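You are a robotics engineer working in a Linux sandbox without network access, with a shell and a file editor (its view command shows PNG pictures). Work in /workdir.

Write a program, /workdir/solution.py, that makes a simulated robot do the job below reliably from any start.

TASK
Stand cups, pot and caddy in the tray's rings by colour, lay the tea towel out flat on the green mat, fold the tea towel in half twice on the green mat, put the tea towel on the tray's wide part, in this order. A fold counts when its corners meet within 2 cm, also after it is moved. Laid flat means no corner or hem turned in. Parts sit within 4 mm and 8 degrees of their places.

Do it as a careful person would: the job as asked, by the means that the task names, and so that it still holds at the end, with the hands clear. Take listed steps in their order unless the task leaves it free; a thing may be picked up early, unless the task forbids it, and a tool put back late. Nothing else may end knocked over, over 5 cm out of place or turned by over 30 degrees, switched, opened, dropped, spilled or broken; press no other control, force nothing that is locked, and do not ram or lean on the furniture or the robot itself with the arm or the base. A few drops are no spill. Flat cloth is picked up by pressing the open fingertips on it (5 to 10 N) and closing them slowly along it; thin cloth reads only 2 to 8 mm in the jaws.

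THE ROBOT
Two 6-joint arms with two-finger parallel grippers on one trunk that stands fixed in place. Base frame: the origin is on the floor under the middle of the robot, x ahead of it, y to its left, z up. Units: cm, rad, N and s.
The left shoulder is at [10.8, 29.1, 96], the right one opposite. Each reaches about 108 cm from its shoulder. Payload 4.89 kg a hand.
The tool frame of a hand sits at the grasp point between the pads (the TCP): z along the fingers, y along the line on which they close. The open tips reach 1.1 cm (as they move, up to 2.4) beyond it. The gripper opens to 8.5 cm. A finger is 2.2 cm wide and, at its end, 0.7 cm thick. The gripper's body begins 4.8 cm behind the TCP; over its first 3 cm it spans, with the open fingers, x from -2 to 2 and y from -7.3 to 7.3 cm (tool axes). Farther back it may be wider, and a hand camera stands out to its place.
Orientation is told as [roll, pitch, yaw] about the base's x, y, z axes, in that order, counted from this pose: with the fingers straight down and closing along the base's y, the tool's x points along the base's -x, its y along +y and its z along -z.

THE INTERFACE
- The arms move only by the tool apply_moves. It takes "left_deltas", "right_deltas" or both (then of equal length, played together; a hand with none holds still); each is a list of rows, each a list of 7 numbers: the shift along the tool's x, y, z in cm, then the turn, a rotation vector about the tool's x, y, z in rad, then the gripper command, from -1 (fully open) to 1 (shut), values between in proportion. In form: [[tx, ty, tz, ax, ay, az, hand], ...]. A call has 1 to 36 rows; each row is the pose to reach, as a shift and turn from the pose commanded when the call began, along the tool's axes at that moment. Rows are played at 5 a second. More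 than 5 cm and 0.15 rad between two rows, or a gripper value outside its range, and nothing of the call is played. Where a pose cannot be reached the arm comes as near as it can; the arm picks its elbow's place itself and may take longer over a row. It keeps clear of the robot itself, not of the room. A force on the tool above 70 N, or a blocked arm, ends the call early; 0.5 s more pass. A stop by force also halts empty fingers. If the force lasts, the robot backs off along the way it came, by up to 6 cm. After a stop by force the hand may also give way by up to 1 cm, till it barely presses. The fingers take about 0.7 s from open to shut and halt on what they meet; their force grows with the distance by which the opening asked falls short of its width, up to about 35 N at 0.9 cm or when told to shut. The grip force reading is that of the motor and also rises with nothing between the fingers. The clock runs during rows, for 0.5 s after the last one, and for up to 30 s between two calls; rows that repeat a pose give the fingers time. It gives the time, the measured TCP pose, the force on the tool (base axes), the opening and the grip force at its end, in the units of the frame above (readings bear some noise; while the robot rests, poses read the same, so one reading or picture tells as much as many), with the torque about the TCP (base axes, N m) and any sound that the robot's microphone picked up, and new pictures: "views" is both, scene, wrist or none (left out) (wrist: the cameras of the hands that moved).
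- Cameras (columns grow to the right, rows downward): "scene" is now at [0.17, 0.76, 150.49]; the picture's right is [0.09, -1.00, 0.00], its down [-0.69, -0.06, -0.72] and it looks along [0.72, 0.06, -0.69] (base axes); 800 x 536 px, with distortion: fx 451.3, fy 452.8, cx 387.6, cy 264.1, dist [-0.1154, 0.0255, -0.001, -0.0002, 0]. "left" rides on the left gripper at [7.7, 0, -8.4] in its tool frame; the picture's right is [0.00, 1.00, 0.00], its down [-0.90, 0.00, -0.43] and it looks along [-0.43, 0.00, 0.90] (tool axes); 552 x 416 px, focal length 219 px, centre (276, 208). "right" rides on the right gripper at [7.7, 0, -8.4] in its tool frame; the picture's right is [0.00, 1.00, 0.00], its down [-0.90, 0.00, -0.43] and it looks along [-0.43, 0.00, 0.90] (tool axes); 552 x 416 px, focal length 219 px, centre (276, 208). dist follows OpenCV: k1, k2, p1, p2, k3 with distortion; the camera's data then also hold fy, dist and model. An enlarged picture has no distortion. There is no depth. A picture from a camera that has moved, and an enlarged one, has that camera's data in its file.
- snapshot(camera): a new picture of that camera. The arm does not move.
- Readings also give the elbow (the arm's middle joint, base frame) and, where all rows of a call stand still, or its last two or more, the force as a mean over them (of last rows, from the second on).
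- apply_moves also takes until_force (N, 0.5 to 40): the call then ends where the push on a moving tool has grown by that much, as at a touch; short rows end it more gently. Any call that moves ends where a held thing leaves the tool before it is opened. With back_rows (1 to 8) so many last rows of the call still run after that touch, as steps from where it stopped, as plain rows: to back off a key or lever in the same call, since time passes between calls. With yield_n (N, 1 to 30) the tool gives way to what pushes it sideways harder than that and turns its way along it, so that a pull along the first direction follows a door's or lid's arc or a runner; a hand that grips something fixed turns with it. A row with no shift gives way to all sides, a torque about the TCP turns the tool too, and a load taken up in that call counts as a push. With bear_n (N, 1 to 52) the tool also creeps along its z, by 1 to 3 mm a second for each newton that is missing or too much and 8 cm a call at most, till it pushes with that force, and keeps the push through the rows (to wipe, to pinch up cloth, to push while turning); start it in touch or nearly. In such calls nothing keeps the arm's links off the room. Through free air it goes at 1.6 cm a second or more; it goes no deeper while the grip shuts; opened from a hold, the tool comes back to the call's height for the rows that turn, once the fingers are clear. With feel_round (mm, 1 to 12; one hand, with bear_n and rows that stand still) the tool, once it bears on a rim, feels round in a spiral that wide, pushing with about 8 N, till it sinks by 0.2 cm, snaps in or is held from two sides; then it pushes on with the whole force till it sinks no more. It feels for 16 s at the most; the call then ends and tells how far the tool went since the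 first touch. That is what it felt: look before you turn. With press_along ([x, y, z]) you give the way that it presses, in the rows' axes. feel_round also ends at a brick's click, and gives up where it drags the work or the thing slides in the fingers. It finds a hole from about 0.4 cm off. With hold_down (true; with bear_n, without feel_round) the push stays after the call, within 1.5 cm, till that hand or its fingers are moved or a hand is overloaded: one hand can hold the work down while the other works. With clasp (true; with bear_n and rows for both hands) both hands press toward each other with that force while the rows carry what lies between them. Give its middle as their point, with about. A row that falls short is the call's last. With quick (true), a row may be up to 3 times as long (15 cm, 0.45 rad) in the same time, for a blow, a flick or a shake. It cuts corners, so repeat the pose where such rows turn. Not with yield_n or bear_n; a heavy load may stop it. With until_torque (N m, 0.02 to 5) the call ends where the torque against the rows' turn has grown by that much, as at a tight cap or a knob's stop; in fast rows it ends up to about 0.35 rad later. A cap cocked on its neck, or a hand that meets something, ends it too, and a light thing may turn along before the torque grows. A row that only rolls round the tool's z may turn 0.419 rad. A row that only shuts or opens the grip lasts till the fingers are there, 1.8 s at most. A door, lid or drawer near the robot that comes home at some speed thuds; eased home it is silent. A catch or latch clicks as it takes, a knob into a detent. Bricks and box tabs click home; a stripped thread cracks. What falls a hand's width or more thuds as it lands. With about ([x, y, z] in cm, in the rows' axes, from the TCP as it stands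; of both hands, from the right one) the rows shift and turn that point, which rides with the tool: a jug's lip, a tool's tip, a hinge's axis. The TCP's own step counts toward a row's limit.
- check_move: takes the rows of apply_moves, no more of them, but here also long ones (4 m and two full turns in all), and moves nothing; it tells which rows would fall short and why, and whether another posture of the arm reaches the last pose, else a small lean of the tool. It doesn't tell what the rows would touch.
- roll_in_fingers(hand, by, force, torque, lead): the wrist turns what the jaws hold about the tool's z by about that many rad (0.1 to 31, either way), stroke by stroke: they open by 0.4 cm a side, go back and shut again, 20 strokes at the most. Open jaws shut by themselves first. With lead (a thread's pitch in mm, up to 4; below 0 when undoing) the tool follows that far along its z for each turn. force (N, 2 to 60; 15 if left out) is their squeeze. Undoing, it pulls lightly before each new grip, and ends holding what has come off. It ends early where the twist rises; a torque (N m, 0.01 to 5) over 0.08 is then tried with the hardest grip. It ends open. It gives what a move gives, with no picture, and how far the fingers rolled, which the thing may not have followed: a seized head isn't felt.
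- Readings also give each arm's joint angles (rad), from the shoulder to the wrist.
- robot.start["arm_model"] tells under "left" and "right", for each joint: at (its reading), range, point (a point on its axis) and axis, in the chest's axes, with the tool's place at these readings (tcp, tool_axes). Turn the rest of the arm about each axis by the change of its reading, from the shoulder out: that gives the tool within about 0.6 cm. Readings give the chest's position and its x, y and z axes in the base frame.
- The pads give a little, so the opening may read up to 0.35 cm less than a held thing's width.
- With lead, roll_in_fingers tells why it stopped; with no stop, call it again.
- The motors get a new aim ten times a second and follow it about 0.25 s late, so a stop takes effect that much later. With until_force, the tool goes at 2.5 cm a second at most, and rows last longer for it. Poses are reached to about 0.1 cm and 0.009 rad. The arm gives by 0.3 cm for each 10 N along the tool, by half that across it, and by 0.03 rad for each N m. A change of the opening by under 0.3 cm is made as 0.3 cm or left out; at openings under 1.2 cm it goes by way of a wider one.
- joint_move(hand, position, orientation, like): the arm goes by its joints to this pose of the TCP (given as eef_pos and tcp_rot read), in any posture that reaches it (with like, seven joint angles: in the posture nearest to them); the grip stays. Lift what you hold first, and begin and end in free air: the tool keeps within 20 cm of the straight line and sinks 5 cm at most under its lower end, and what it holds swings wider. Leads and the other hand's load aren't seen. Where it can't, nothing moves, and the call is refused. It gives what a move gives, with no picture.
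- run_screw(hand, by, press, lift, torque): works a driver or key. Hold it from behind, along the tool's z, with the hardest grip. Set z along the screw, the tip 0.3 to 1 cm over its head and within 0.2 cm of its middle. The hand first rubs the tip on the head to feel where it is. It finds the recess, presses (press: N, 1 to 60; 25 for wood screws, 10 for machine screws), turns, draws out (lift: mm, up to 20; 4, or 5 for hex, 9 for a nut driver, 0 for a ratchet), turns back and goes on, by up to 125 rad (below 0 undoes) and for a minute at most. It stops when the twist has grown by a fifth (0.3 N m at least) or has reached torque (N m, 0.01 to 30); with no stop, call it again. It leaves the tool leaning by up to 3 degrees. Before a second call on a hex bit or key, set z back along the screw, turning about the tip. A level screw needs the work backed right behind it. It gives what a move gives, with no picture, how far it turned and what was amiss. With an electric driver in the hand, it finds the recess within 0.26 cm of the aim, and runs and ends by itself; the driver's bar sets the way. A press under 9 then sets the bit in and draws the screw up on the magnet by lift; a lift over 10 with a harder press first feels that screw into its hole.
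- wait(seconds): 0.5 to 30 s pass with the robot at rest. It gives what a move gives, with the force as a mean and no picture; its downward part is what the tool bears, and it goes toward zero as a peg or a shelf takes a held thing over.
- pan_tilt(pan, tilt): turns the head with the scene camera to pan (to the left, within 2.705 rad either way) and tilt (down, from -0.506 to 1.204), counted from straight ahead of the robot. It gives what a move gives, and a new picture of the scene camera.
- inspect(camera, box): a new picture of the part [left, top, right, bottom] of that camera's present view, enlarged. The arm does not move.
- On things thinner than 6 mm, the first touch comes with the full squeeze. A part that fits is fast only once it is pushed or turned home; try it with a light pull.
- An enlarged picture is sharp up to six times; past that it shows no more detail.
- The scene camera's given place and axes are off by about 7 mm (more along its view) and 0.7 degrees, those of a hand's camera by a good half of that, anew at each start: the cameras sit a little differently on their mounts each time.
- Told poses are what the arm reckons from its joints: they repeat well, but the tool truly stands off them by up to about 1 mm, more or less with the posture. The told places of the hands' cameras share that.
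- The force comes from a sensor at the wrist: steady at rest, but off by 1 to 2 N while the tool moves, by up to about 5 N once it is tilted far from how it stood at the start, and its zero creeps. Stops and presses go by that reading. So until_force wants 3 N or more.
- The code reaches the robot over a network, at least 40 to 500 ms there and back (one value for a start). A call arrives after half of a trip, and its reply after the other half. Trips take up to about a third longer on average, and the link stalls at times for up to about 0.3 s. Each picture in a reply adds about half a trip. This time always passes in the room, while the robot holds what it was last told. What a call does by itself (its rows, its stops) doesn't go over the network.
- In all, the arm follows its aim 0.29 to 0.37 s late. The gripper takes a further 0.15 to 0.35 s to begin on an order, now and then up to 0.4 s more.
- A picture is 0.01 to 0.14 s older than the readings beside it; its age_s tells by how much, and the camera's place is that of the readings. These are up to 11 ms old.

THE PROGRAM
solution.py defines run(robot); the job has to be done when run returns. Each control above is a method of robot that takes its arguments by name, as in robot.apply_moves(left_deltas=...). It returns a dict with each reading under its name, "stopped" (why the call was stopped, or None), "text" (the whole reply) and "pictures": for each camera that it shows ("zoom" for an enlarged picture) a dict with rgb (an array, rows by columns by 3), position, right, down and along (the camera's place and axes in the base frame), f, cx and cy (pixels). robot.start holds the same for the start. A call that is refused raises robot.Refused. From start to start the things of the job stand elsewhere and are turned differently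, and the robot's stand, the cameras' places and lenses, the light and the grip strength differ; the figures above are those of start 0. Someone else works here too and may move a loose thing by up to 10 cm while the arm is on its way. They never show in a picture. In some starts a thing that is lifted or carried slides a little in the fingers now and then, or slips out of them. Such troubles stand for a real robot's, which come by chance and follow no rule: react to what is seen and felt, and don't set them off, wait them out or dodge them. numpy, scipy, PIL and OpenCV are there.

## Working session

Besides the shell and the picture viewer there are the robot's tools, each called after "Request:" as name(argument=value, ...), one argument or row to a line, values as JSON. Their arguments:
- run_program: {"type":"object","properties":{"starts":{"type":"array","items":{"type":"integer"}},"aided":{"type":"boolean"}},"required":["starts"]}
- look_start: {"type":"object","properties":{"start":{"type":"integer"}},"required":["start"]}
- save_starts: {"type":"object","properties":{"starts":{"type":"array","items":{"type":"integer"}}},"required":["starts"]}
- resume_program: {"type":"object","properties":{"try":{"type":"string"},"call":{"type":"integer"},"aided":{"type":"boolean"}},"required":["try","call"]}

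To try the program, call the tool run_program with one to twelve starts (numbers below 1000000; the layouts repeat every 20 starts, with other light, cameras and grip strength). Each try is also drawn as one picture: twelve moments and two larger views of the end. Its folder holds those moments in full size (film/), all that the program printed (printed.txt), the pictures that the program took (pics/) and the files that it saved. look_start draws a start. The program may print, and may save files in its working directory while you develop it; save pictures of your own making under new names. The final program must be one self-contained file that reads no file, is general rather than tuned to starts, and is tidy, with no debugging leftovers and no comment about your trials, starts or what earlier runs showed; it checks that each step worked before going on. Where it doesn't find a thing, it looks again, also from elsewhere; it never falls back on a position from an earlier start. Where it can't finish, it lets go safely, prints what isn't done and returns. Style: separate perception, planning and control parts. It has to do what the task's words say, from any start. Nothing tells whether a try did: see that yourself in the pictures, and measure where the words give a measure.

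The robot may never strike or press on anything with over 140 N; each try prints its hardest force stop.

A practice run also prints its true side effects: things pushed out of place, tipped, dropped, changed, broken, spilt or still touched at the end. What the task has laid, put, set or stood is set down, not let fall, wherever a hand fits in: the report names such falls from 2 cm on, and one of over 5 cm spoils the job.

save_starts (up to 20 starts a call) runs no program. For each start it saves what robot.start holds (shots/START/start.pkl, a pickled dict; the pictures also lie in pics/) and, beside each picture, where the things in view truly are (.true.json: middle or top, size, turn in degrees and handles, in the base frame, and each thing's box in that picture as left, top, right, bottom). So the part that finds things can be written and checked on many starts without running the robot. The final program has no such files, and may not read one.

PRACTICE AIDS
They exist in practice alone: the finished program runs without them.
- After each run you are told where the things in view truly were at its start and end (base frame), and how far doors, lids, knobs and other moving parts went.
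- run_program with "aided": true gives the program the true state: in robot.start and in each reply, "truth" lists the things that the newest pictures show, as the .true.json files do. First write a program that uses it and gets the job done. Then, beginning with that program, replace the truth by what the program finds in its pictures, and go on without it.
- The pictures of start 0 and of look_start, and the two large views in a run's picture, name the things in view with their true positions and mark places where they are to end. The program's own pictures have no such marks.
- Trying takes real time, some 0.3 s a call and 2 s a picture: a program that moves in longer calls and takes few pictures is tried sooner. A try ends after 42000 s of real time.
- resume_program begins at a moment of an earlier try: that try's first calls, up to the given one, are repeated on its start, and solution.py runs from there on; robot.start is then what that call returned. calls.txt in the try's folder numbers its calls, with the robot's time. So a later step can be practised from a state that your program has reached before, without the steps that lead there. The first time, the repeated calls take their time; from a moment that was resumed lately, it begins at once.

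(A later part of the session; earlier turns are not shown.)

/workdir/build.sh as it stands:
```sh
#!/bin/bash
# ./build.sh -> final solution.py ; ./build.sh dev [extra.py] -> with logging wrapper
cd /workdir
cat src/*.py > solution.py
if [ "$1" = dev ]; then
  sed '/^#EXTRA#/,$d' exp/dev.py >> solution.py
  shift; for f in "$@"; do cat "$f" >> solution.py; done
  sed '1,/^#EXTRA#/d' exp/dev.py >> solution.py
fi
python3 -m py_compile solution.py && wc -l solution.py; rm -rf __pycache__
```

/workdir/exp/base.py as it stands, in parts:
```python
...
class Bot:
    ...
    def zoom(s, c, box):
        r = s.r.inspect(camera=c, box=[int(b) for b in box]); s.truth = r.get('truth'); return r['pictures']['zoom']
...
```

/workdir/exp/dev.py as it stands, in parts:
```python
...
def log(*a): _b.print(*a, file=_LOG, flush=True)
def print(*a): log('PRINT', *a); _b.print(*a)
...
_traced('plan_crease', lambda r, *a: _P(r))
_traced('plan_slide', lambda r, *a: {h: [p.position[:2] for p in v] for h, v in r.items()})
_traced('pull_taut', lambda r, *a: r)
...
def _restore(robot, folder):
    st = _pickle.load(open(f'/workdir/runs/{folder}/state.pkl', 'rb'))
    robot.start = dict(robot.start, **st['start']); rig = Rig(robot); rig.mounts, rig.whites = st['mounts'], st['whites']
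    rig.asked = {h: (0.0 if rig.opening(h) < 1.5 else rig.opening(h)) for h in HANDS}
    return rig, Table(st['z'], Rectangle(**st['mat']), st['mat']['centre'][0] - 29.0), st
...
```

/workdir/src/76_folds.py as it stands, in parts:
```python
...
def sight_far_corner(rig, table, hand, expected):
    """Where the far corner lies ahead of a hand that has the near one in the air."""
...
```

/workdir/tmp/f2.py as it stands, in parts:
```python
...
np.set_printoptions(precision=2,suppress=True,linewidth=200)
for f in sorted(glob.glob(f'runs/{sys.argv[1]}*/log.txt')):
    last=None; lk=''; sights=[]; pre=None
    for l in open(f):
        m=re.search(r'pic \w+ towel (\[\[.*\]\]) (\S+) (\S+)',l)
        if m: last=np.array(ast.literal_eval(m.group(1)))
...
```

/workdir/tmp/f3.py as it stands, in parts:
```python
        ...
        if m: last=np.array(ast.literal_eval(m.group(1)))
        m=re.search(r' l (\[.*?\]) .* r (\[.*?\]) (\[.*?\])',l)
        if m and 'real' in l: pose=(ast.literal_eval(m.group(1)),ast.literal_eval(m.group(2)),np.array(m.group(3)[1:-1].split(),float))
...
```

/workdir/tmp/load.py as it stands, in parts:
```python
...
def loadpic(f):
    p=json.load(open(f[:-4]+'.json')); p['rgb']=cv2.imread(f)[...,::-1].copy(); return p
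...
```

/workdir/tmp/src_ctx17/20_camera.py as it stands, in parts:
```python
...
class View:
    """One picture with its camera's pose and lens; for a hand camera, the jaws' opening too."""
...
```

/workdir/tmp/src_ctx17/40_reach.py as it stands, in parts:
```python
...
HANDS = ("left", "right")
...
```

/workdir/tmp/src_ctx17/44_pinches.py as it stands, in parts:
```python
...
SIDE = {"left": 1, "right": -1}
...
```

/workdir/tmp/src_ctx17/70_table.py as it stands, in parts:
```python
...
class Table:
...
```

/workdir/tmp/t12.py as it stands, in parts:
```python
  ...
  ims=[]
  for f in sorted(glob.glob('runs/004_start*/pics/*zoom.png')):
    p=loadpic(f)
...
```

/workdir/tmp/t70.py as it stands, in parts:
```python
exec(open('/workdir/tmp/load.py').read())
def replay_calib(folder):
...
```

```bash
cd /workdir && cat tmp/load.py && python3 - <<'E'
import pickle
d=pickle.load(open('/workdir/tmp/calibs.pkl','rb')); print(type(d), list(d)[:30]); v=d[list(d)[0]]; print([type(x) for x in v])
E
cat > tmp/t80.py <<'E'
exec(open('/workdir/tmp/load.py').read())
import re,ast
for s in (61,62,63,64,65,66,67,68,69,71):
    fo=f'/workdir/runs/038_start{s}'; st=pickle.load(open(fo+'/state.pkl','rb')); L=open(fo+'/log.txt').read().split('\n')
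    k=[i for i,l in enumerate(L) if "sight_far_hem ('right'" in l][-1]
    truth=np.array(ast.literal_eval(re.search(r'towel (\[\[.*\]\])',L[k-1]).group(1))); far=truth[np.argsort(truth[:,0])[2:]]
    m=re.search(r' l (\[.*?\]) .* r (\[.*?\]) (\[.*?\])',L[k-4]); pl,pr=ast.literal_eval(m.group(1)),ast.literal_eval(m.group(2))
    ex=float(re.search(r"'right', ([\d.]+)",L[k]).group(1))
    zs=[f for f in sorted(glob.glob(fo+'/pics/*zoom.png')) if abs(loadpic(f)['position'][0]-pr[0])<3 and loadpic(f)['position'][2]<100 and abs(loadpic(f)['position'][1]-(pl[1]+pr[1])/2)>14][-2:]
    class R:
        def look(self,hand,fr): return View(loadpic(zs[HANDS.index(hand)]),st['mounts'][hand],st['whites'][hand],0.3)
    T=Table(st['z'],None)
    out=[sight_far_corner(R(),T,h,np.array([ex,p[1]-0.46*SIDE[h]+2*SIDE[h]])) for h,p in zip(HANDS,(pl,pr))]
    print(s,out,'truth',far.tolist(),'shift %.2f'%(out[1][1]-(pr[1]+.46-2)),'err y %.2f'%(out[1][1]-far[:,1].mean()), 'span %.2f'%(out[0][1]-out[1][1]))
E
python3 tmp/t80.py
```

```text
import glob,pickle,json,time,sys,os
for f in sorted(glob.glob('/workdir/src/*.py')): exec(compile(open(f).read(),f,'exec'))
def thing(truth, name): return [t for t in truth if t['name'] == name]
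def data(s): return pickle.load(open(f'/workdir/runs/006_start{s}/data.pkl','rb'))
def loadpic(f):
    p=json.load(open(f[:-4]+'.json')); p['rgb']=cv2.imread(f)[...,::-1].copy(); return p
def save(img,f='m'): cv2.imwrite(f'/workdir/tmp/{f}.png',np.clip(img,0,255).astype(np.uint8)[...,::-1])
def tile(ims,cols):
    h=max(i.shape[0] for i in ims); w=max(i.shape[1] for i in ims); rows=-(-len(ims)//cols)
    W=np.zeros((h*rows,w*cols,3),np.float32)
    for k,i in enumerate(ims): W[k//cols*h:k//cols*h+i.shape[0],k%cols*w:k%cols*w+i.shape[1]]=i
    return W
SS=(0,3,5,7,9,12,14,16)
np.set_printoptions(precision=2,suppress=True,linewidth=160)
<class 'list'> [{'fo': '/workdir/runs/026_start22', 'z': 72.06752655318607, 'mat': {'centre': array([ 83.98297796, -15.14044896]), 'along': array([0.00333626, 0.99999443]), 'length': np.float64(54.0), 'width': np.float64(52.0)}, 'W': {'right': array([1.0259542, 1.0073154, 0.9669811], dtype=float32), 'left': array([0.9823009, 1.0145137, 1.0029197], dtype=float32), 'scene': array([0.99585915, 1.0123432 , 0.99253166], dtype=float32)}, 'M': {'right': array([-0.05984409,  0.17365531, -0.28666141,  0.0003417 ,  0.00414212,
       -0.0057098 ]), 'left': array([0.21050688, 0.43652293, 0.24980974, 0.00367821, 0.00236396,
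       0.00376982]), 'scene': array([-0.69041274, -0.24208743, -0.2651047 , -0.01377274,  0.00543786,
       -0.00287272])}, 'rest': ['/workdir/runs/026_start22/pics/029_zoom.png', '/workdir/runs/026_start22/pics/031_left.png', '/workdir/runs/026_start22/pics/034_left.png', '/workdir/runs/026_start22/pics/037_left.png', '/workdir/runs/026_start22/pics/043_left.png', '/workdir/runs/026_start22/pics/046_left.png', '/workdir/runs/026_start22/pics/053_left.png', '/workdir/runs/026_start22/pics/059_left.png', '/workdir/runs/026_start22/pics/062_left.png', '/workdir/runs/026_start22/pics/068_left.png', '/workdir/runs/026_start22/pics/075_left.png', '/workdir/runs/026_start22/pics/077_left.png', '/workdir/runs/026_start22/pics/084_left.png', '/workdir/runs/026_start22/pics/090_left.png', '/workdir/runs/026_start22/pics/092_left.png', '/workdir/runs/026_start22/pics/1001_left.png', '/workdir/runs/026_start22/pics/1003_left.png', '/workdir/runs/026_start22/pics/100_zoom.png', '/workdir/runs/026_start22/pics/102_left.png', '/workdir/runs/026_start22/pics/104_left.png', '/workdir/runs/026_start22/pics/107_zoom.png', '/workdir/runs/026_start22/pics/109_scene.png', '/workdir/runs/026_start22/pics/111_left.png', '/workdir/runs/026_start22/pics/113_left.png', '/workdir/runs/026_start22/pics/126_zoom.png', '/workdir/runs/026_start22/pics/141_zoom.png', '/workdir/runs/026_start22/pics/155_zoom.png', '/workdir/runs/026_start22/pics/162_zoom.png', '/workdir/runs/026_start22/pics/169_zoom.png', '/workdir/runs/026_start22/pics/178_zoom.png', '/workdir/runs/026_start22/pics/187_zoom.png', '/workdir/runs/026_start22/pics/201_zoom.png', '/workdir/runs/026_start22/pics/207_zoom.png', '/workdir/runs/026_start22/pics/218_zoom.png', '/workdir/runs/026_start22/pics/223_right.png', '/workdir/runs/026_start22/pics/224_zoom.png',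 '/workdir/runs/026_start22/pics/232_zoom.png', '/workdir/runs/026_start22/pics/233_zoom.png', '/workdir/runs/026_start22/pics/235_zoom.png', '/workdir/runs/026_start22/pics/240_left.png', '/workdir/runs/026_start22/pics/241_zoom.png', '/workdir/runs/026_start22/pics/243_zoom.png', '/workdir/runs/026_start22/pics/245_zoom.png', '/workdir/runs/026_start22/pics/247_zoom.png', '/workdir/runs/026_start22/pics/251_zoom.png', '/workdir/runs/026_start22/pics/252_zoom.png', '/workdir/runs/026_start22/pics/256_zoom.png', '/workdir/runs/026_start22/pics/260_zoom.png', '/workdir/runs/026_start22/pics/262_scene.png', '/workdir/runs/026_start22/pics/264_left.png', '/workdir/runs/026_start22/pics/266_left.png', '/workdir/runs/026_start22/pics/278_zoom.png', '/workdir/runs/026_start22/pics/281_zoom.png', '/workdir/runs/026_start22/pics/284_zoom.png', '/workdir/runs/026_start22/pics/296_zoom.png', '/workdir/runs/026_start22/pics/309_zoom.png', '/workdir/runs/026_start22/pics/322_zoom.png', '/workdir/runs/026_start22/pics/335_zoom.png', '/workdir/runs/026_start22/pics/341_zoom.png', '/workdir/runs/026_start22/pics/348_zoom.png', '/workdir/runs/026_start22/pics/354_zoom.png', '/workdir/runs/026_start22/pics/365_zoom.png', '/workdir/runs/026_start22/pics/369_right.png', '/workdir/runs/026_start22/pics/370_zoom.png', '/workdir/runs/026_start22/pics/377_zoom.png', '/workdir/runs/026_start22/pics/378_zoom.png', '/workdir/runs/026_start22/pics/381_zoom.png', '/workdir/runs/026_start22/pics/385_left.png', '/workdir/runs/026_start22/pics/386_zoom.png', '/workdir/runs/026_start22/pics/388_zoom.png', '/workdir/runs/026_start22/pics/390_zoom.png', '/workdir/runs/026_start22/pics/392_zoom.png', '/workdir/runs/026_start22/pics/396_zoom.png', '/workdir/runs/026_start22/pics/397_zoom.png', '/workdir/runs/026_start22/pics/401_zoom.png',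 '/workdir/runs/026_start22/pics/405_zoom.png', '/workdir/runs/026_start22/pics/407_scene.png', '/workdir/runs/026_start22/pics/409_left.png', '/workdir/runs/026_start22/pics/411_left.png', '/workdir/runs/026_start22/pics/422_zoom.png', '/workdir/runs/026_start22/pics/434_zoom.png', '/workdir/runs/026_start22/pics/438_zoom.png', '/workdir/runs/026_start22/pics/451_zoom.png', '/workdir/runs/026_start22/pics/464_zoom.png', '/workdir/runs/026_start22/pics/476_zoom.png', '/workdir/runs/026_start22/pics/483_zoom.png', '/workdir/runs/026_start22/pics/489_zoom.png', '/workdir/runs/026_start22/pics/495_zoom.png', '/workdir/runs/026_start22/pics/496_zoom.png', '/workdir/runs/026_start22/pics/500_right.png', '/workdir/runs/026_start22/pics/504_zoom.png', '/workdir/runs/026_start22/pics/511_zoom.png', '/workdir/runs/026_start22/pics/517_zoom.png', '/workdir/runs/026_start22/pics/518_zoom.png', '/workdir/runs/026_start22/pics/522_right.png', '/workdir/runs/026_start22/pics/526_zoom.png', '/workdir/runs/026_start22/pics/532_zoom.png', '/workdir/runs/026_start22/pics/539_zoom.png', '/workdir/runs/026_start22/pics/540_zoom.png', '/workdir/runs/026_start22/pics/544_right.png', '/workdir/runs/026_start22/pics/548_zoom.png', '/workdir/runs/026_start22/pics/554_zoom.png', '/workdir/runs/026_start22/pics/560_zoom.png', '/workdir/runs/026_start22/pics/561_zoom.png', '/workdir/runs/026_start22/pics/565_right.png', '/workdir/runs/026_start22/pics/570_zoom.png', '/workdir/runs/026_start22/pics/571_zoom.png', '/workdir/runs/026_start22/pics/575_right.png', '/workdir/runs/026_start22/pics/579_zoom.png', '/workdir/runs/026_start22/pics/580_zoom.png', '/workdir/runs/026_start22/pics/585_left.png', '/workdir/runs/026_start22/pics/589_zoom.png', '/workdir/runs/026_start22/pics/590_zoom.png', '/workdir/runs/026_start22/pics/595_left.png',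 '/workdir/runs/026_start22/pics/599_zoom.png', '/workdir/runs/026_start22/pics/600_zoom.png', '/workdir/runs/026_start22/pics/606_left.png', '/workdir/runs/026_start22/pics/610_zoom.png', '/workdir/runs/026_start22/pics/616_zoom.png', '/workdir/runs/026_start22/pics/622_zoom.png', '/workdir/runs/026_start22/pics/623_zoom.png', '/workdir/runs/026_start22/pics/627_right.png', '/workdir/runs/026_start22/pics/631_zoom.png', '/workdir/runs/026_start22/pics/632_zoom.png', '/workdir/runs/026_start22/pics/637_right.png', '/workdir/runs/026_start22/pics/641_zoom.png', '/workdir/runs/026_start22/pics/647_zoom.png', '/workdir/runs/026_start22/pics/653_zoom.png', '/workdir/runs/026_start22/pics/654_zoom.png', '/workdir/runs/026_start22/pics/660_zoom.png', '/workdir/runs/026_start22/pics/666_zoom.png', '/workdir/runs/026_start22/pics/673_zoom.png', '/workdir/runs/026_start22/pics/679_zoom.png', '/workdir/runs/026_start22/pics/685_zoom.png', '/workdir/runs/026_start22/pics/691_zoom.png', '/workdir/runs/026_start22/pics/704_zoom.png', '/workdir/runs/026_start22/pics/710_zoom.png', '/workdir/runs/026_start22/pics/711_zoom.png', '/workdir/runs/026_start22/pics/715_right.png', '/workdir/runs/026_start22/pics/719_zoom.png', '/workdir/runs/026_start22/pics/720_zoom.png', '/workdir/runs/026_start22/pics/724_right.png', '/workdir/runs/026_start22/pics/728_zoom.png', '/workdir/runs/026_start22/pics/729_zoom.png', '/workdir/runs/026_start22/pics/733_right.png', '/workdir/runs/026_start22/pics/737_zoom.png', '/workdir/runs/026_start22/pics/738_zoom.png', '/workdir/runs/026_start22/pics/745_zoom.png', '/workdir/runs/026_start22/pics/751_zoom.png', '/workdir/runs/026_start22/pics/752_zoom.png', '/workdir/runs/026_start22/pics/756_right.png', '/workdir/runs/026_start22/pics/760_zoom.png', '/workdir/runs/026_start22/pics/761_zoom.png',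 '/workdir/runs/026_start22/pics/767_zoom.png', '/workdir/runs/026_start22/pics/773_zoom.png', '/workdir/runs/026_start22/pics/774_zoom.png', '/workdir/runs/026_start22/pics/778_right.png', '/workdir/runs/026_start22/pics/782_zoom.png', '/workdir/runs/026_start22/pics/783_zoom.png', '/workdir/runs/026_start22/pics/788_right.png', '/workdir/runs/026_start22/pics/792_zoom.png', '/workdir/runs/026_start22/pics/798_zoom.png', '/workdir/runs/026_start22/pics/804_zoom.png', '/workdir/runs/026_start22/pics/805_zoom.png', '/workdir/runs/026_start22/pics/809_right.png', '/workdir/runs/026_start22/pics/813_zoom.png', '/workdir/runs/026_start22/pics/819_zoom.png', '/workdir/runs/026_start22/pics/825_zoom.png', '/workdir/runs/026_start22/pics/832_zoom.png', '/workdir/runs/026_start22/pics/844_zoom.png', '/workdir/runs/026_start22/pics/850_zoom.png', '/workdir/runs/026_start22/pics/851_zoom.png', '/workdir/runs/026_start22/pics/855_right.png', '/workdir/runs/026_start22/pics/859_zoom.png', '/workdir/runs/026_start22/pics/860_zoom.png', '/workdir/runs/026_start22/pics/864_right.png', '/workdir/runs/026_start22/pics/869_zoom.png', '/workdir/runs/026_start22/pics/875_zoom.png', '/workdir/runs/026_start22/pics/881_zoom.png', '/workdir/runs/026_start22/pics/882_zoom.png', '/workdir/runs/026_start22/pics/886_right.png', '/workdir/runs/026_start22/pics/890_zoom.png', '/workdir/runs/026_start22/pics/891_zoom.png', '/workdir/runs/026_start22/pics/896_right.png', '/workdir/runs/026_start22/pics/900_zoom.png', '/workdir/runs/026_start22/pics/906_zoom.png', '/workdir/runs/026_start22/pics/912_zoom.png', '/workdir/runs/026_start22/pics/925_zoom.png', '/workdir/runs/026_start22/pics/931_zoom.png', '/workdir/runs/026_start22/pics/937_zoom.png', '/workdir/runs/026_start22/pics/943_zoom.png', '/workdir/runs/026_start22/pics/944_zoom.png',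 '/workdir/runs/026_start22/pics/948_right.png', '/workdir/runs/026_start22/pics/952_zoom.png', '/workdir/runs/026_start22/pics/958_zoom.png', '/workdir/runs/026_start22/pics/959_zoom.png', '/workdir/runs/026_start22/pics/964_right.png', '/workdir/runs/026_start22/pics/968_zoom.png', '/workdir/runs/026_start22/pics/969_zoom.png', '/workdir/runs/026_start22/pics/973_right.png', '/workdir/runs/026_start22/pics/977_zoom.png', '/workdir/runs/026_start22/pics/978_zoom.png', '/workdir/runs/026_start22/pics/982_right.png', '/workdir/runs/026_start22/pics/986_zoom.png', '/workdir/runs/026_start22/pics/987_zoom.png', '/workdir/runs/026_start22/pics/993_zoom.png', '/workdir/runs/026_start22/pics/999_zoom.png'], 'tray': {'centre': array([94.6, 36.7]), 'yaw': -0.017453292519943295, 'table_z': 72.06752655318607}}, {'fo': '/workdir/runs/026_start23', 'z': 72.04576407044568, 'mat': {'centre': array([ 79.00843657, -15.34287039]), 'along': array([0.00278648, 0.99999612]), 'length': np.float64(54.0), 'width': np.float64(52.0)}, 'W': {'right': array([1.0869565 , 0.98987854, 0.9220779 ], dtype=float32), 'left': array([1.0545332 , 0.9964093 , 0.94811326], dtype=float32), 'scene': array([1.0121212, 1.0048077, 0.9821109], dtype=float32)}, 'M': {'right': array([-0.26924875,  0.19822669, -0.37344241,  0.00249297,  0.00071584,
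       -0.00115817]), 'left': array([-2.76231947e-01,  1.50279940e-02,  6.93773016e-01, -7.35153559e-03,
       -1.63266350e-03, -4.58637437e-04]), 'scene': array([ 0.08275483,  0.24665864, -0.05550887, -0.00032295,  0.00547011,
        0.0061849 ])}, 'rest': ['/workdir/runs/026_start23/pics/029_zoom.png', '/workdir/runs/026_start23/pics/032_left.png', '/workdir/runs/026_start23/pics/034_left.png', '/workdir/runs/026_start23/pics/037_left.png', '/workdir/runs/026_start23/pics/044_left.png', '/workdir/runs/026_start23/pics/046_left.png', '/workdir/runs/026_start23/pics/053_left.png', '/workdir/runs/026_start23/pics/060_left.png', '/workdir/runs/026_start23/pics/062_left.png', '/workdir/runs/026_start23/pics/069_left.png', '/workdir/runs/026_start23/pics/075_left.png', '/workdir/runs/026_start23/pics/078_left.png', '/workdir/runs/026_start23/pics/084_left.png', '/workdir/runs/026_start23/pics/090_left.png', '/workdir/runs/026_start23/pics/093_left.png', '/workdir/runs/026_start23/pics/100_zoom.png', '/workdir/runs/026_start23/pics/103_left.png', '/workdir/runs/026_start23/pics/105_left.png', '/workdir/runs/026_start23/pics/108_zoom.png', '/workdir/runs/026_start23/pics/110_scene.png', '/workdir/runs/026_start23/pics/112_left.png', '/workdir/runs/026_start23/pics/114_left.png', '/workdir/runs/026_start23/pics/128_zoom.png', '/workdir/runs/026_start23/pics/142_zoom.png', '/workdir/runs/026_start23/pics/157_zoom.png', '/workdir/runs/026_start23/pics/163_zoom.png', '/workdir/runs/026_start23/pics/170_zoom.png', '/workdir/runs/026_start23/pics/177_zoom.png', '/workdir/runs/026_start23/pics/178_zoom.png', '/workdir/runs/026_start23/pics/182_right.png', '/workdir/runs/026_start23/pics/187_zoom.png', '/workdir/runs/026_start23/pics/188_zoom.png', '/workdir/runs/026_start23/pics/192_right.png',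 '/workdir/runs/026_start23/pics/197_zoom.png', '/workdir/runs/026_start23/pics/198_zoom.png', '/workdir/runs/026_start23/pics/202_right.png', '/workdir/runs/026_start23/pics/207_zoom.png', '/workdir/runs/026_start23/pics/213_zoom.png', '/workdir/runs/026_start23/pics/214_zoom.png', '/workdir/runs/026_start23/pics/219_right.png', '/workdir/runs/026_start23/pics/223_zoom.png', '/workdir/runs/026_start23/pics/230_zoom.png', '/workdir/runs/026_start23/pics/236_zoom.png', '/workdir/runs/026_start23/pics/248_zoom.png', '/workdir/runs/026_start23/pics/252_right.png', '/workdir/runs/026_start23/pics/253_zoom.png', '/workdir/runs/026_start23/pics/261_zoom.png', '/workdir/runs/026_start23/pics/262_zoom.png', '/workdir/runs/026_start23/pics/264_zoom.png', '/workdir/runs/026_start23/pics/269_left.png', '/workdir/runs/026_start23/pics/270_zoom.png', '/workdir/runs/026_start23/pics/272_zoom.png', '/workdir/runs/026_start23/pics/274_zoom.png', '/workdir/runs/026_start23/pics/276_zoom.png', '/workdir/runs/026_start23/pics/280_zoom.png', '/workdir/runs/026_start23/pics/282_zoom.png', '/workdir/runs/026_start23/pics/284_zoom.png', '/workdir/runs/026_start23/pics/287_zoom.png', '/workdir/runs/026_start23/pics/289_scene.png', '/workdir/runs/026_start23/pics/291_left.png', '/workdir/runs/026_start23/pics/293_left.png', '/workdir/runs/026_start23/pics/305_zoom.png', '/workdir/runs/026_start23/pics/318_zoom.png', '/workdir/runs/026_start23/pics/321_zoom.png', '/workdir/runs/026_start23/pics/324_zoom.png', '/workdir/runs/026_start23/pics/336_zoom.png', '/workdir/runs/026_start23/pics/348_zoom.png', '/workdir/runs/026_start23/pics/361_zoom.png', '/workdir/runs/026_start23/pics/374_zoom.png', '/workdir/runs/026_start23/pics/380_zoom.png', '/workdir/runs/026_start23/pics/381_zoom.png', '/workdir/runs/026_start23/pics/387_zoom.png',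 '/workdir/runs/026_start23/pics/394_zoom.png', '/workdir/runs/026_start23/pics/400_zoom.png', '/workdir/runs/026_start23/pics/401_zoom.png', '/workdir/runs/026_start23/pics/407_zoom.png', '/workdir/runs/026_start23/pics/414_zoom.png', '/workdir/runs/026_start23/pics/420_zoom.png', '/workdir/runs/026_start23/pics/431_zoom.png', '/workdir/runs/026_start23/pics/435_right.png', '/workdir/runs/026_start23/pics/436_zoom.png', '/workdir/runs/026_start23/pics/443_zoom.png', '/workdir/runs/026_start23/pics/445_zoom.png', '/workdir/runs/026_start23/pics/453_zoom.png', '/workdir/runs/026_start23/pics/464_zoom.png', '/workdir/runs/026_start23/pics/477_zoom.png', '/workdir/runs/026_start23/pics/489_zoom.png', '/workdir/runs/026_start23/pics/496_zoom.png', '/workdir/runs/026_start23/pics/509_zoom.png', '/workdir/runs/026_start23/pics/516_zoom.png', '/workdir/runs/026_start23/pics/517_zoom.png', '/workdir/runs/026_start23/pics/523_zoom.png', '/workdir/runs/026_start23/pics/524_zoom.png', '/workdir/runs/026_start23/pics/531_zoom.png', '/workdir/runs/026_start23/pics/532_zoom.png', '/workdir/runs/026_start23/pics/540_zoom.png', '/workdir/runs/026_start23/pics/541_zoom.png', '/workdir/runs/026_start23/pics/548_zoom.png', '/workdir/runs/026_start23/pics/554_zoom.png', '/workdir/runs/026_start23/pics/565_zoom.png', '/workdir/runs/026_start23/pics/569_right.png', '/workdir/runs/026_start23/pics/570_zoom.png', '/workdir/runs/026_start23/pics/574_zoom.png', '/workdir/runs/026_start23/pics/578_right.png', '/workdir/runs/026_start23/pics/579_zoom.png', '/workdir/runs/026_start23/pics/583_zoom.png', '/workdir/runs/026_start23/pics/588_right.png', '/workdir/runs/026_start23/pics/589_zoom.png', '/workdir/runs/026_start23/pics/596_zoom.png', '/workdir/runs/026_start23/pics/597_zoom.png', '/workdir/runs/026_start23/pics/599_zoom.png',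 '/workdir/runs/026_start23/pics/603_left.png', '/workdir/runs/026_start23/pics/604_zoom.png', '/workdir/runs/026_start23/pics/606_zoom.png', '/workdir/runs/026_start23/pics/608_zoom.png', '/workdir/runs/026_start23/pics/610_zoom.png', '/workdir/runs/026_start23/pics/614_zoom.png', '/workdir/runs/026_start23/pics/615_zoom.png', '/workdir/runs/026_start23/pics/617_zoom.png', '/workdir/runs/026_start23/pics/620_zoom.png', '/workdir/runs/026_start23/pics/622_scene.png', '/workdir/runs/026_start23/pics/624_left.png', '/workdir/runs/026_start23/pics/626_left.png', '/workdir/runs/026_start23/pics/637_zoom.png', '/workdir/runs/026_start23/pics/649_zoom.png', '/workdir/runs/026_start23/pics/662_zoom.png', '/workdir/runs/026_start23/pics/675_zoom.png', '/workdir/runs/026_start23/pics/688_zoom.png', '/workdir/runs/026_start23/pics/700_zoom.png', '/workdir/runs/026_start23/pics/712_zoom.png'], 'tray': {'centre': array([90.5, 37.1]), 'yaw': 1.6057029118347832, 'table_z': 72.04576407044568}}, {'fo': '/workdir/runs/026_start24', 'z': 72.07201493810186, 'mat': {'centre': array([ 88.89211529, -15.23129973]), 'along': array([-0.00311275,  0.99999516]), 'length': np.float64(54.0), 'width': np.float64(52.0)}, 'W': {'right': array([1.0131745 , 1.008356  , 0.97615707], dtype=float32), 'left': array([1.0682927 , 0.99748117, 0.9335011 ], dtype=float32), 'scene': array([1.055639  , 1.008063  , 0.93607676], dtype=float32)}, 'M': {'right': array([-0.3352557 , -0.52400041, -0.78365329, -0.00141462, -0.0064009 ,
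< truncated lines 22-78 >
...8/pics/200_zoom.png', '/workdir/runs/038_start68/pics/206_zoom.png', '/workdir/runs/038_start68/pics/220_zoom.png', '/workdir/runs/038_start68/pics/227_zoom.png', '/workdir/runs/038_start68/pics/233_zoom.png', '/workdir/runs/038_start68/pics/240_zoom.png', '/workdir/runs/038_start68/pics/251_zoom.png', '/workdir/runs/038_start68/pics/262_zoom.png', '/workdir/runs/038_start68/pics/278_zoom.png', '/workdir/runs/038_start68/pics/284_zoom.png', '/workdir/runs/038_start68/pics/288_zoom.png', '/workdir/runs/038_start68/pics/289_zoom.png', '/workdir/runs/038_start68/pics/295_zoom.png', '/workdir/runs/038_start68/pics/298_zoom.png', '/workdir/runs/038_start68/pics/304_zoom.png', '/workdir/runs/038_start68/pics/312_zoom.png', '/workdir/runs/038_start68/pics/321_zoom.png', '/workdir/runs/038_start68/pics/324_zoom.png', '/workdir/runs/038_start68/pics/326_left.png', '/workdir/runs/038_start68/pics/328_left.png'], 'tray': {'centre': array([95. , 36.5]), 'yaw': -0.03490658503988659, 'table_z': 72.02930857039306}}, {'fo': '/workdir/runs/038_start69', 'z': 72.04842797724892, 'mat': {'centre': array([ 83.9580586 , -10.18832493]), 'along': array([0.00190713, 0.99999818]), 'length': np.float64(54.0), 'width': np.float64(52.0)}, 'W': {'right': array([1.0102355 , 1.0211129 , 0.96850395], dtype=float32), 'left': array([1.0223464, 1.0089446, 0.96875  ], dtype=float32), 'scene': array([1.00738   , 1.0185812 , 0.97402596], dtype=float32)}, 'M': {'right': array([ 0.28700835, -0.50050987,  0.22400523, -0.0040128 ,  0.00279799,
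       -0.00196758]), 'left': array([ 0.16656612, -0.52188241, -0.02325153, -0.00101867, -0.00157746,
        0.00901683]), 'scene': array([-0.95366382, -0.10961639, -1.00047875,  0.00927267, -0.00343279,
       -0.00996096])}, 'rest': ['/workdir/runs/038_start69/pics/028_zoom.png', '/workdir/runs/038_start69/pics/030_left.png', '/workdir/runs/038_start69/pics/033_left.png', '/workdir/runs/038_start69/pics/036_left.png', '/workdir/runs/038_start69/pics/042_left.png', '/workdir/runs/038_start69/pics/045_left.png', '/workdir/runs/038_start69/pics/052_left.png', '/workdir/runs/038_start69/pics/058_left.png', '/workdir/runs/038_start69/pics/061_left.png', '/workdir/runs/038_start69/pics/068_left.png', '/workdir/runs/038_start69/pics/075_left.png', '/workdir/runs/038_start69/pics/077_left.png', '/workdir/runs/038_start69/pics/083_left.png', '/workdir/runs/038_start69/pics/090_left.png', '/workdir/runs/038_start69/pics/092_left.png', '/workdir/runs/038_start69/pics/100_zoom.png', '/workdir/runs/038_start69/pics/102_left.png', '/workdir/runs/038_start69/pics/104_left.png', '/workdir/runs/038_start69/pics/107_zoom.png', '/workdir/runs/038_start69/pics/109_scene.png', '/workdir/runs/038_start69/pics/111_left.png', '/workdir/runs/038_start69/pics/113_left.png', '/workdir/runs/038_start69/pics/126_zoom.png', '/workdir/runs/038_start69/pics/141_zoom.png', '/workdir/runs/038_start69/pics/151_zoom.png', '/workdir/runs/038_start69/pics/165_zoom.png', '/workdir/runs/038_start69/pics/172_zoom.png', '/workdir/runs/038_start69/pics/178_zoom.png', '/workdir/runs/038_start69/pics/185_zoom.png', '/workdir/runs/038_start69/pics/199_zoom.png', '/workdir/runs/038_start69/pics/206_zoom.png', '/workdir/runs/038_start69/pics/212_zoom.png', '/workdir/runs/038_start69/pics/224_zoom.png', '/workdir/runs/038_start69/pics/235_zoom.png',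 '/workdir/runs/038_start69/pics/252_zoom.png', '/workdir/runs/038_start69/pics/257_zoom.png', '/workdir/runs/038_start69/pics/261_zoom.png', '/workdir/runs/038_start69/pics/262_zoom.png', '/workdir/runs/038_start69/pics/269_zoom.png', '/workdir/runs/038_start69/pics/271_zoom.png', '/workdir/runs/038_start69/pics/278_zoom.png', '/workdir/runs/038_start69/pics/285_zoom.png', '/workdir/runs/038_start69/pics/295_zoom.png', '/workdir/runs/038_start69/pics/297_zoom.png', '/workdir/runs/038_start69/pics/299_left.png', '/workdir/runs/038_start69/pics/301_left.png'], 'tray': {'centre': array([94. , 41.1]), 'yaw': 0.05235987755982989, 'table_z': 72.04842797724892}}, {'fo': '/workdir/runs/038_start70', 'z': 72.07201032212404, 'mat': {'centre': array([ 83.92421297, -10.28024632]), 'along': array([0.00401815, 0.99999193]), 'length': np.float64(54.0), 'width': np.float64(52.0)}, 'W': {'right': array([1.0347383, 1.0206186, 0.9442253], dtype=float32), 'left': array([1.0311173, 1.02     , 0.9486653], dtype=float32), 'scene': array([1.0588236 , 1.015748  , 0.92456895], dtype=float32)}, 'M': {'right': array([-0.10206684,  0.08968807,  0.0894104 , -0.00203919, -0.00176452,
        0.00453383]), 'left': array([-0.24760058, -0.19872093, -0.00493725, -0.00150534,  0.00138495,
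       -0.00243103]), 'scene': array([-3.33845938e-01, -5.65926966e-01,  5.09157009e-01, -3.91694074e-05,
        3.57343623e-03,  5.73771984e-03])}, 'rest': ['/workdir/runs/038_start70/pics/028_zoom.png', '/workdir/runs/038_start70/pics/030_left.png', '/workdir/runs/038_start70/pics/033_left.png', '/workdir/runs/038_start70/pics/037_zoom.png', '/workdir/runs/038_start70/pics/039_left.png', '/workdir/runs/038_start70/pics/042_left.png', '/workdir/runs/038_start70/pics/046_zoom.png', '/workdir/runs/038_start70/pics/048_left.png', '/workdir/runs/038_start70/pics/051_left.png', '/workdir/runs/038_start70/pics/055_zoom.png', '/workdir/runs/038_start70/pics/057_left.png', '/workdir/runs/038_start70/pics/060_left.png', '/workdir/runs/038_start70/pics/064_zoom.png', '/workdir/runs/038_start70/pics/066_left.png', '/workdir/runs/038_start70/pics/069_left.png', '/workdir/runs/038_start70/pics/073_zoom.png', '/workdir/runs/038_start70/pics/075_left.png', '/workdir/runs/038_start70/pics/078_left.png', '/workdir/runs/038_start70/pics/082_zoom.png', '/workdir/runs/038_start70/pics/084_left.png', '/workdir/runs/038_start70/pics/087_left.png', '/workdir/runs/038_start70/pics/091_zoom.png', '/workdir/runs/038_start70/pics/093_left.png', '/workdir/runs/038_start70/pics/095_left.png', '/workdir/runs/038_start70/pics/099_zoom.png', '/workdir/runs/038_start70/pics/101_left.png', '/workdir/runs/038_start70/pics/104_left.png', '/workdir/runs/038_start70/pics/108_zoom.png', '/workdir/runs/038_start70/pics/110_left.png', '/workdir/runs/038_start70/pics/112_left.png'], 'tray': {'centre': array([90.9, 41.1]), 'yaw': -0.017453292519943295, 'table_z': 72.07201032212404}}, {'fo': '/workdir/runs/038_start71', 'z': 72.06576175619894, 'mat': {'centre': array([ 78.92802825, -15.12675587]), 'along': array([-0.00147243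,  0.99999892]), 'length': np.float64(54.0), 'width': np.float64(52.0)}, 'W': {'right': array([1.0558375, 1.0092937, 0.9346405], dtype=float32), 'left': array([1.0133779, 1.0119863, 0.9744681], dtype=float32), 'scene': array([1.0217607, 1.0099751, 0.9673809], dtype=float32)}, 'M': {'right': array([ 0.10474785, -0.19610944, -0.79666129, -0.00870167,  0.00362892,
        0.00788032]), 'left': array([-0.37060364,  0.27680514,  0.25795942,  0.00111596,  0.00598453,
        0.00164733]), 'scene': array([ 0.24062474,  0.32474737,  0.48472309,  0.00636712, -0.001922  ,
       -0.00500053])}, 'rest': ['/workdir/runs/038_start71/pics/028_zoom.png', '/workdir/runs/038_start71/pics/030_left.png', '/workdir/runs/038_start71/pics/033_left.png', '/workdir/runs/038_start71/pics/036_left.png', '/workdir/runs/038_start71/pics/041_zoom.png', '/workdir/runs/038_start71/pics/043_left.png', '/workdir/runs/038_start71/pics/046_left.png', '/workdir/runs/038_start71/pics/049_left.png', '/workdir/runs/038_start71/pics/055_left.png', '/workdir/runs/038_start71/pics/058_left.png', '/workdir/runs/038_start71/pics/065_left.png', '/workdir/runs/038_start71/pics/071_left.png', '/workdir/runs/038_start71/pics/074_left.png', '/workdir/runs/038_start71/pics/080_left.png', '/workdir/runs/038_start71/pics/087_left.png', '/workdir/runs/038_start71/pics/089_left.png', '/workdir/runs/038_start71/pics/095_left.png', '/workdir/runs/038_start71/pics/101_left.png', '/workdir/runs/038_start71/pics/104_left.png', '/workdir/runs/038_start71/pics/111_zoom.png', '/workdir/runs/038_start71/pics/113_left.png', '/workdir/runs/038_start71/pics/116_left.png', '/workdir/runs/038_start71/pics/118_zoom.png', '/workdir/runs/038_start71/pics/121_scene.png', '/workdir/runs/038_start71/pics/123_left.png', '/workdir/runs/038_start71/pics/125_left.png',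 '/workdir/runs/038_start71/pics/137_zoom.png', '/workdir/runs/038_start71/pics/152_zoom.png', '/workdir/runs/038_start71/pics/159_zoom.png', '/workdir/runs/038_start71/pics/170_zoom.png', '/workdir/runs/038_start71/pics/177_zoom.png', '/workdir/runs/038_start71/pics/184_zoom.png', '/workdir/runs/038_start71/pics/191_zoom.png', '/workdir/runs/038_start71/pics/198_zoom.png', '/workdir/runs/038_start71/pics/204_zoom.png', '/workdir/runs/038_start71/pics/211_zoom.png', '/workdir/runs/038_start71/pics/218_zoom.png', '/workdir/runs/038_start71/pics/229_zoom.png', '/workdir/runs/038_start71/pics/240_zoom.png', '/workdir/runs/038_start71/pics/256_zoom.png', '/workdir/runs/038_start71/pics/262_zoom.png', '/workdir/runs/038_start71/pics/266_zoom.png', '/workdir/runs/038_start71/pics/267_zoom.png', '/workdir/runs/038_start71/pics/274_zoom.png', '/workdir/runs/038_start71/pics/276_zoom.png', '/workdir/runs/038_start71/pics/282_zoom.png', '/workdir/runs/038_start71/pics/290_zoom.png', '/workdir/runs/038_start71/pics/300_zoom.png', '/workdir/runs/038_start71/pics/302_zoom.png', '/workdir/runs/038_start71/pics/304_left.png', '/workdir/runs/038_start71/pics/306_left.png'], 'tray': {'centre': array([92. , 37.3]), 'yaw': 0.06981317007977318, 'table_z': 72.06576175619894}}]
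61 [array([71.25,  9.51]), array([ 71.25, -11.93])] truth [[70.4, -12.0, 72.5], [71.3, -11.9, 72.6]] shift -0.35 err y 0.02 span 21.44
62 [array([73.89,  9.06]), array([ 73.9 , -11.93])] truth [[73.0, -11.9, 72.1], [73.7, -11.4, 72.4]] shift -0.10 err y -0.28 span 20.99
63 [array([70.95,  8.87]), array([ 70.75, -12.28])] truth [[70.1, -12.3, 72.9], [70.6, -12.5, 72.1]] shift -0.06 err y 0.12 span 21.15
64 [array([78.23,  9.79]), array([ 78.88, -11.6 ])] truth [[78.2, -11.7, 72.2], [79.0, -11.4, 72.1]] shift 0.15 err y -0.05 span 21.39
65 [array([73.92,  4.81]), array([ 73.47, -17.18])] truth [[73.2, -17.1, 72.2], [73.6, -17.0, 72.1]] shift -0.80 err y -0.13 span 21.99
66 [array([73.87,  5.34]), array([ 74.02, -16.43])] truth [[74.0, -16.2, 72.3], [74.0, -16.5, 72.5]] shift -0.05 err y -0.08 span 21.77
67 [array([73.75,  4.83]), array([ 73.8 , -16.93])] truth [[73.4, -16.9, 72.2], [73.9, -16.3, 72.1]] shift -0.40 err y -0.33 span 21.76
68 [array([73.85, 10.05]), array([ 74.02, -11.68])] truth [[73.5, -11.6, 72.2], [73.8, -11.4, 72.1]] shift 0.40 err y -0.18 span 21.73
69 [array([73.39, 11.3 ]), array([ 73.53, -10.32])] truth [[73.4, -10.1, 72.3], [73.5, -10.6, 72.5]] shift 0.67 err y 0.03 span 21.62
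71 [array([71.1 ,  9.97]), array([ 71.1 , -11.92])] truth [[70.8, -12.0, 72.4], [71.2, -11.7, 72.2]] shift -0.05 err y -0.07 span 21.89Traceback (most recent call last):
  File "<stdin>", line 2, in <module>
TypeError: list indices must be integers or slices, not dict
```

```bash
cd /workdir && ./build.sh dev
```

```text
2747 solution.py
```

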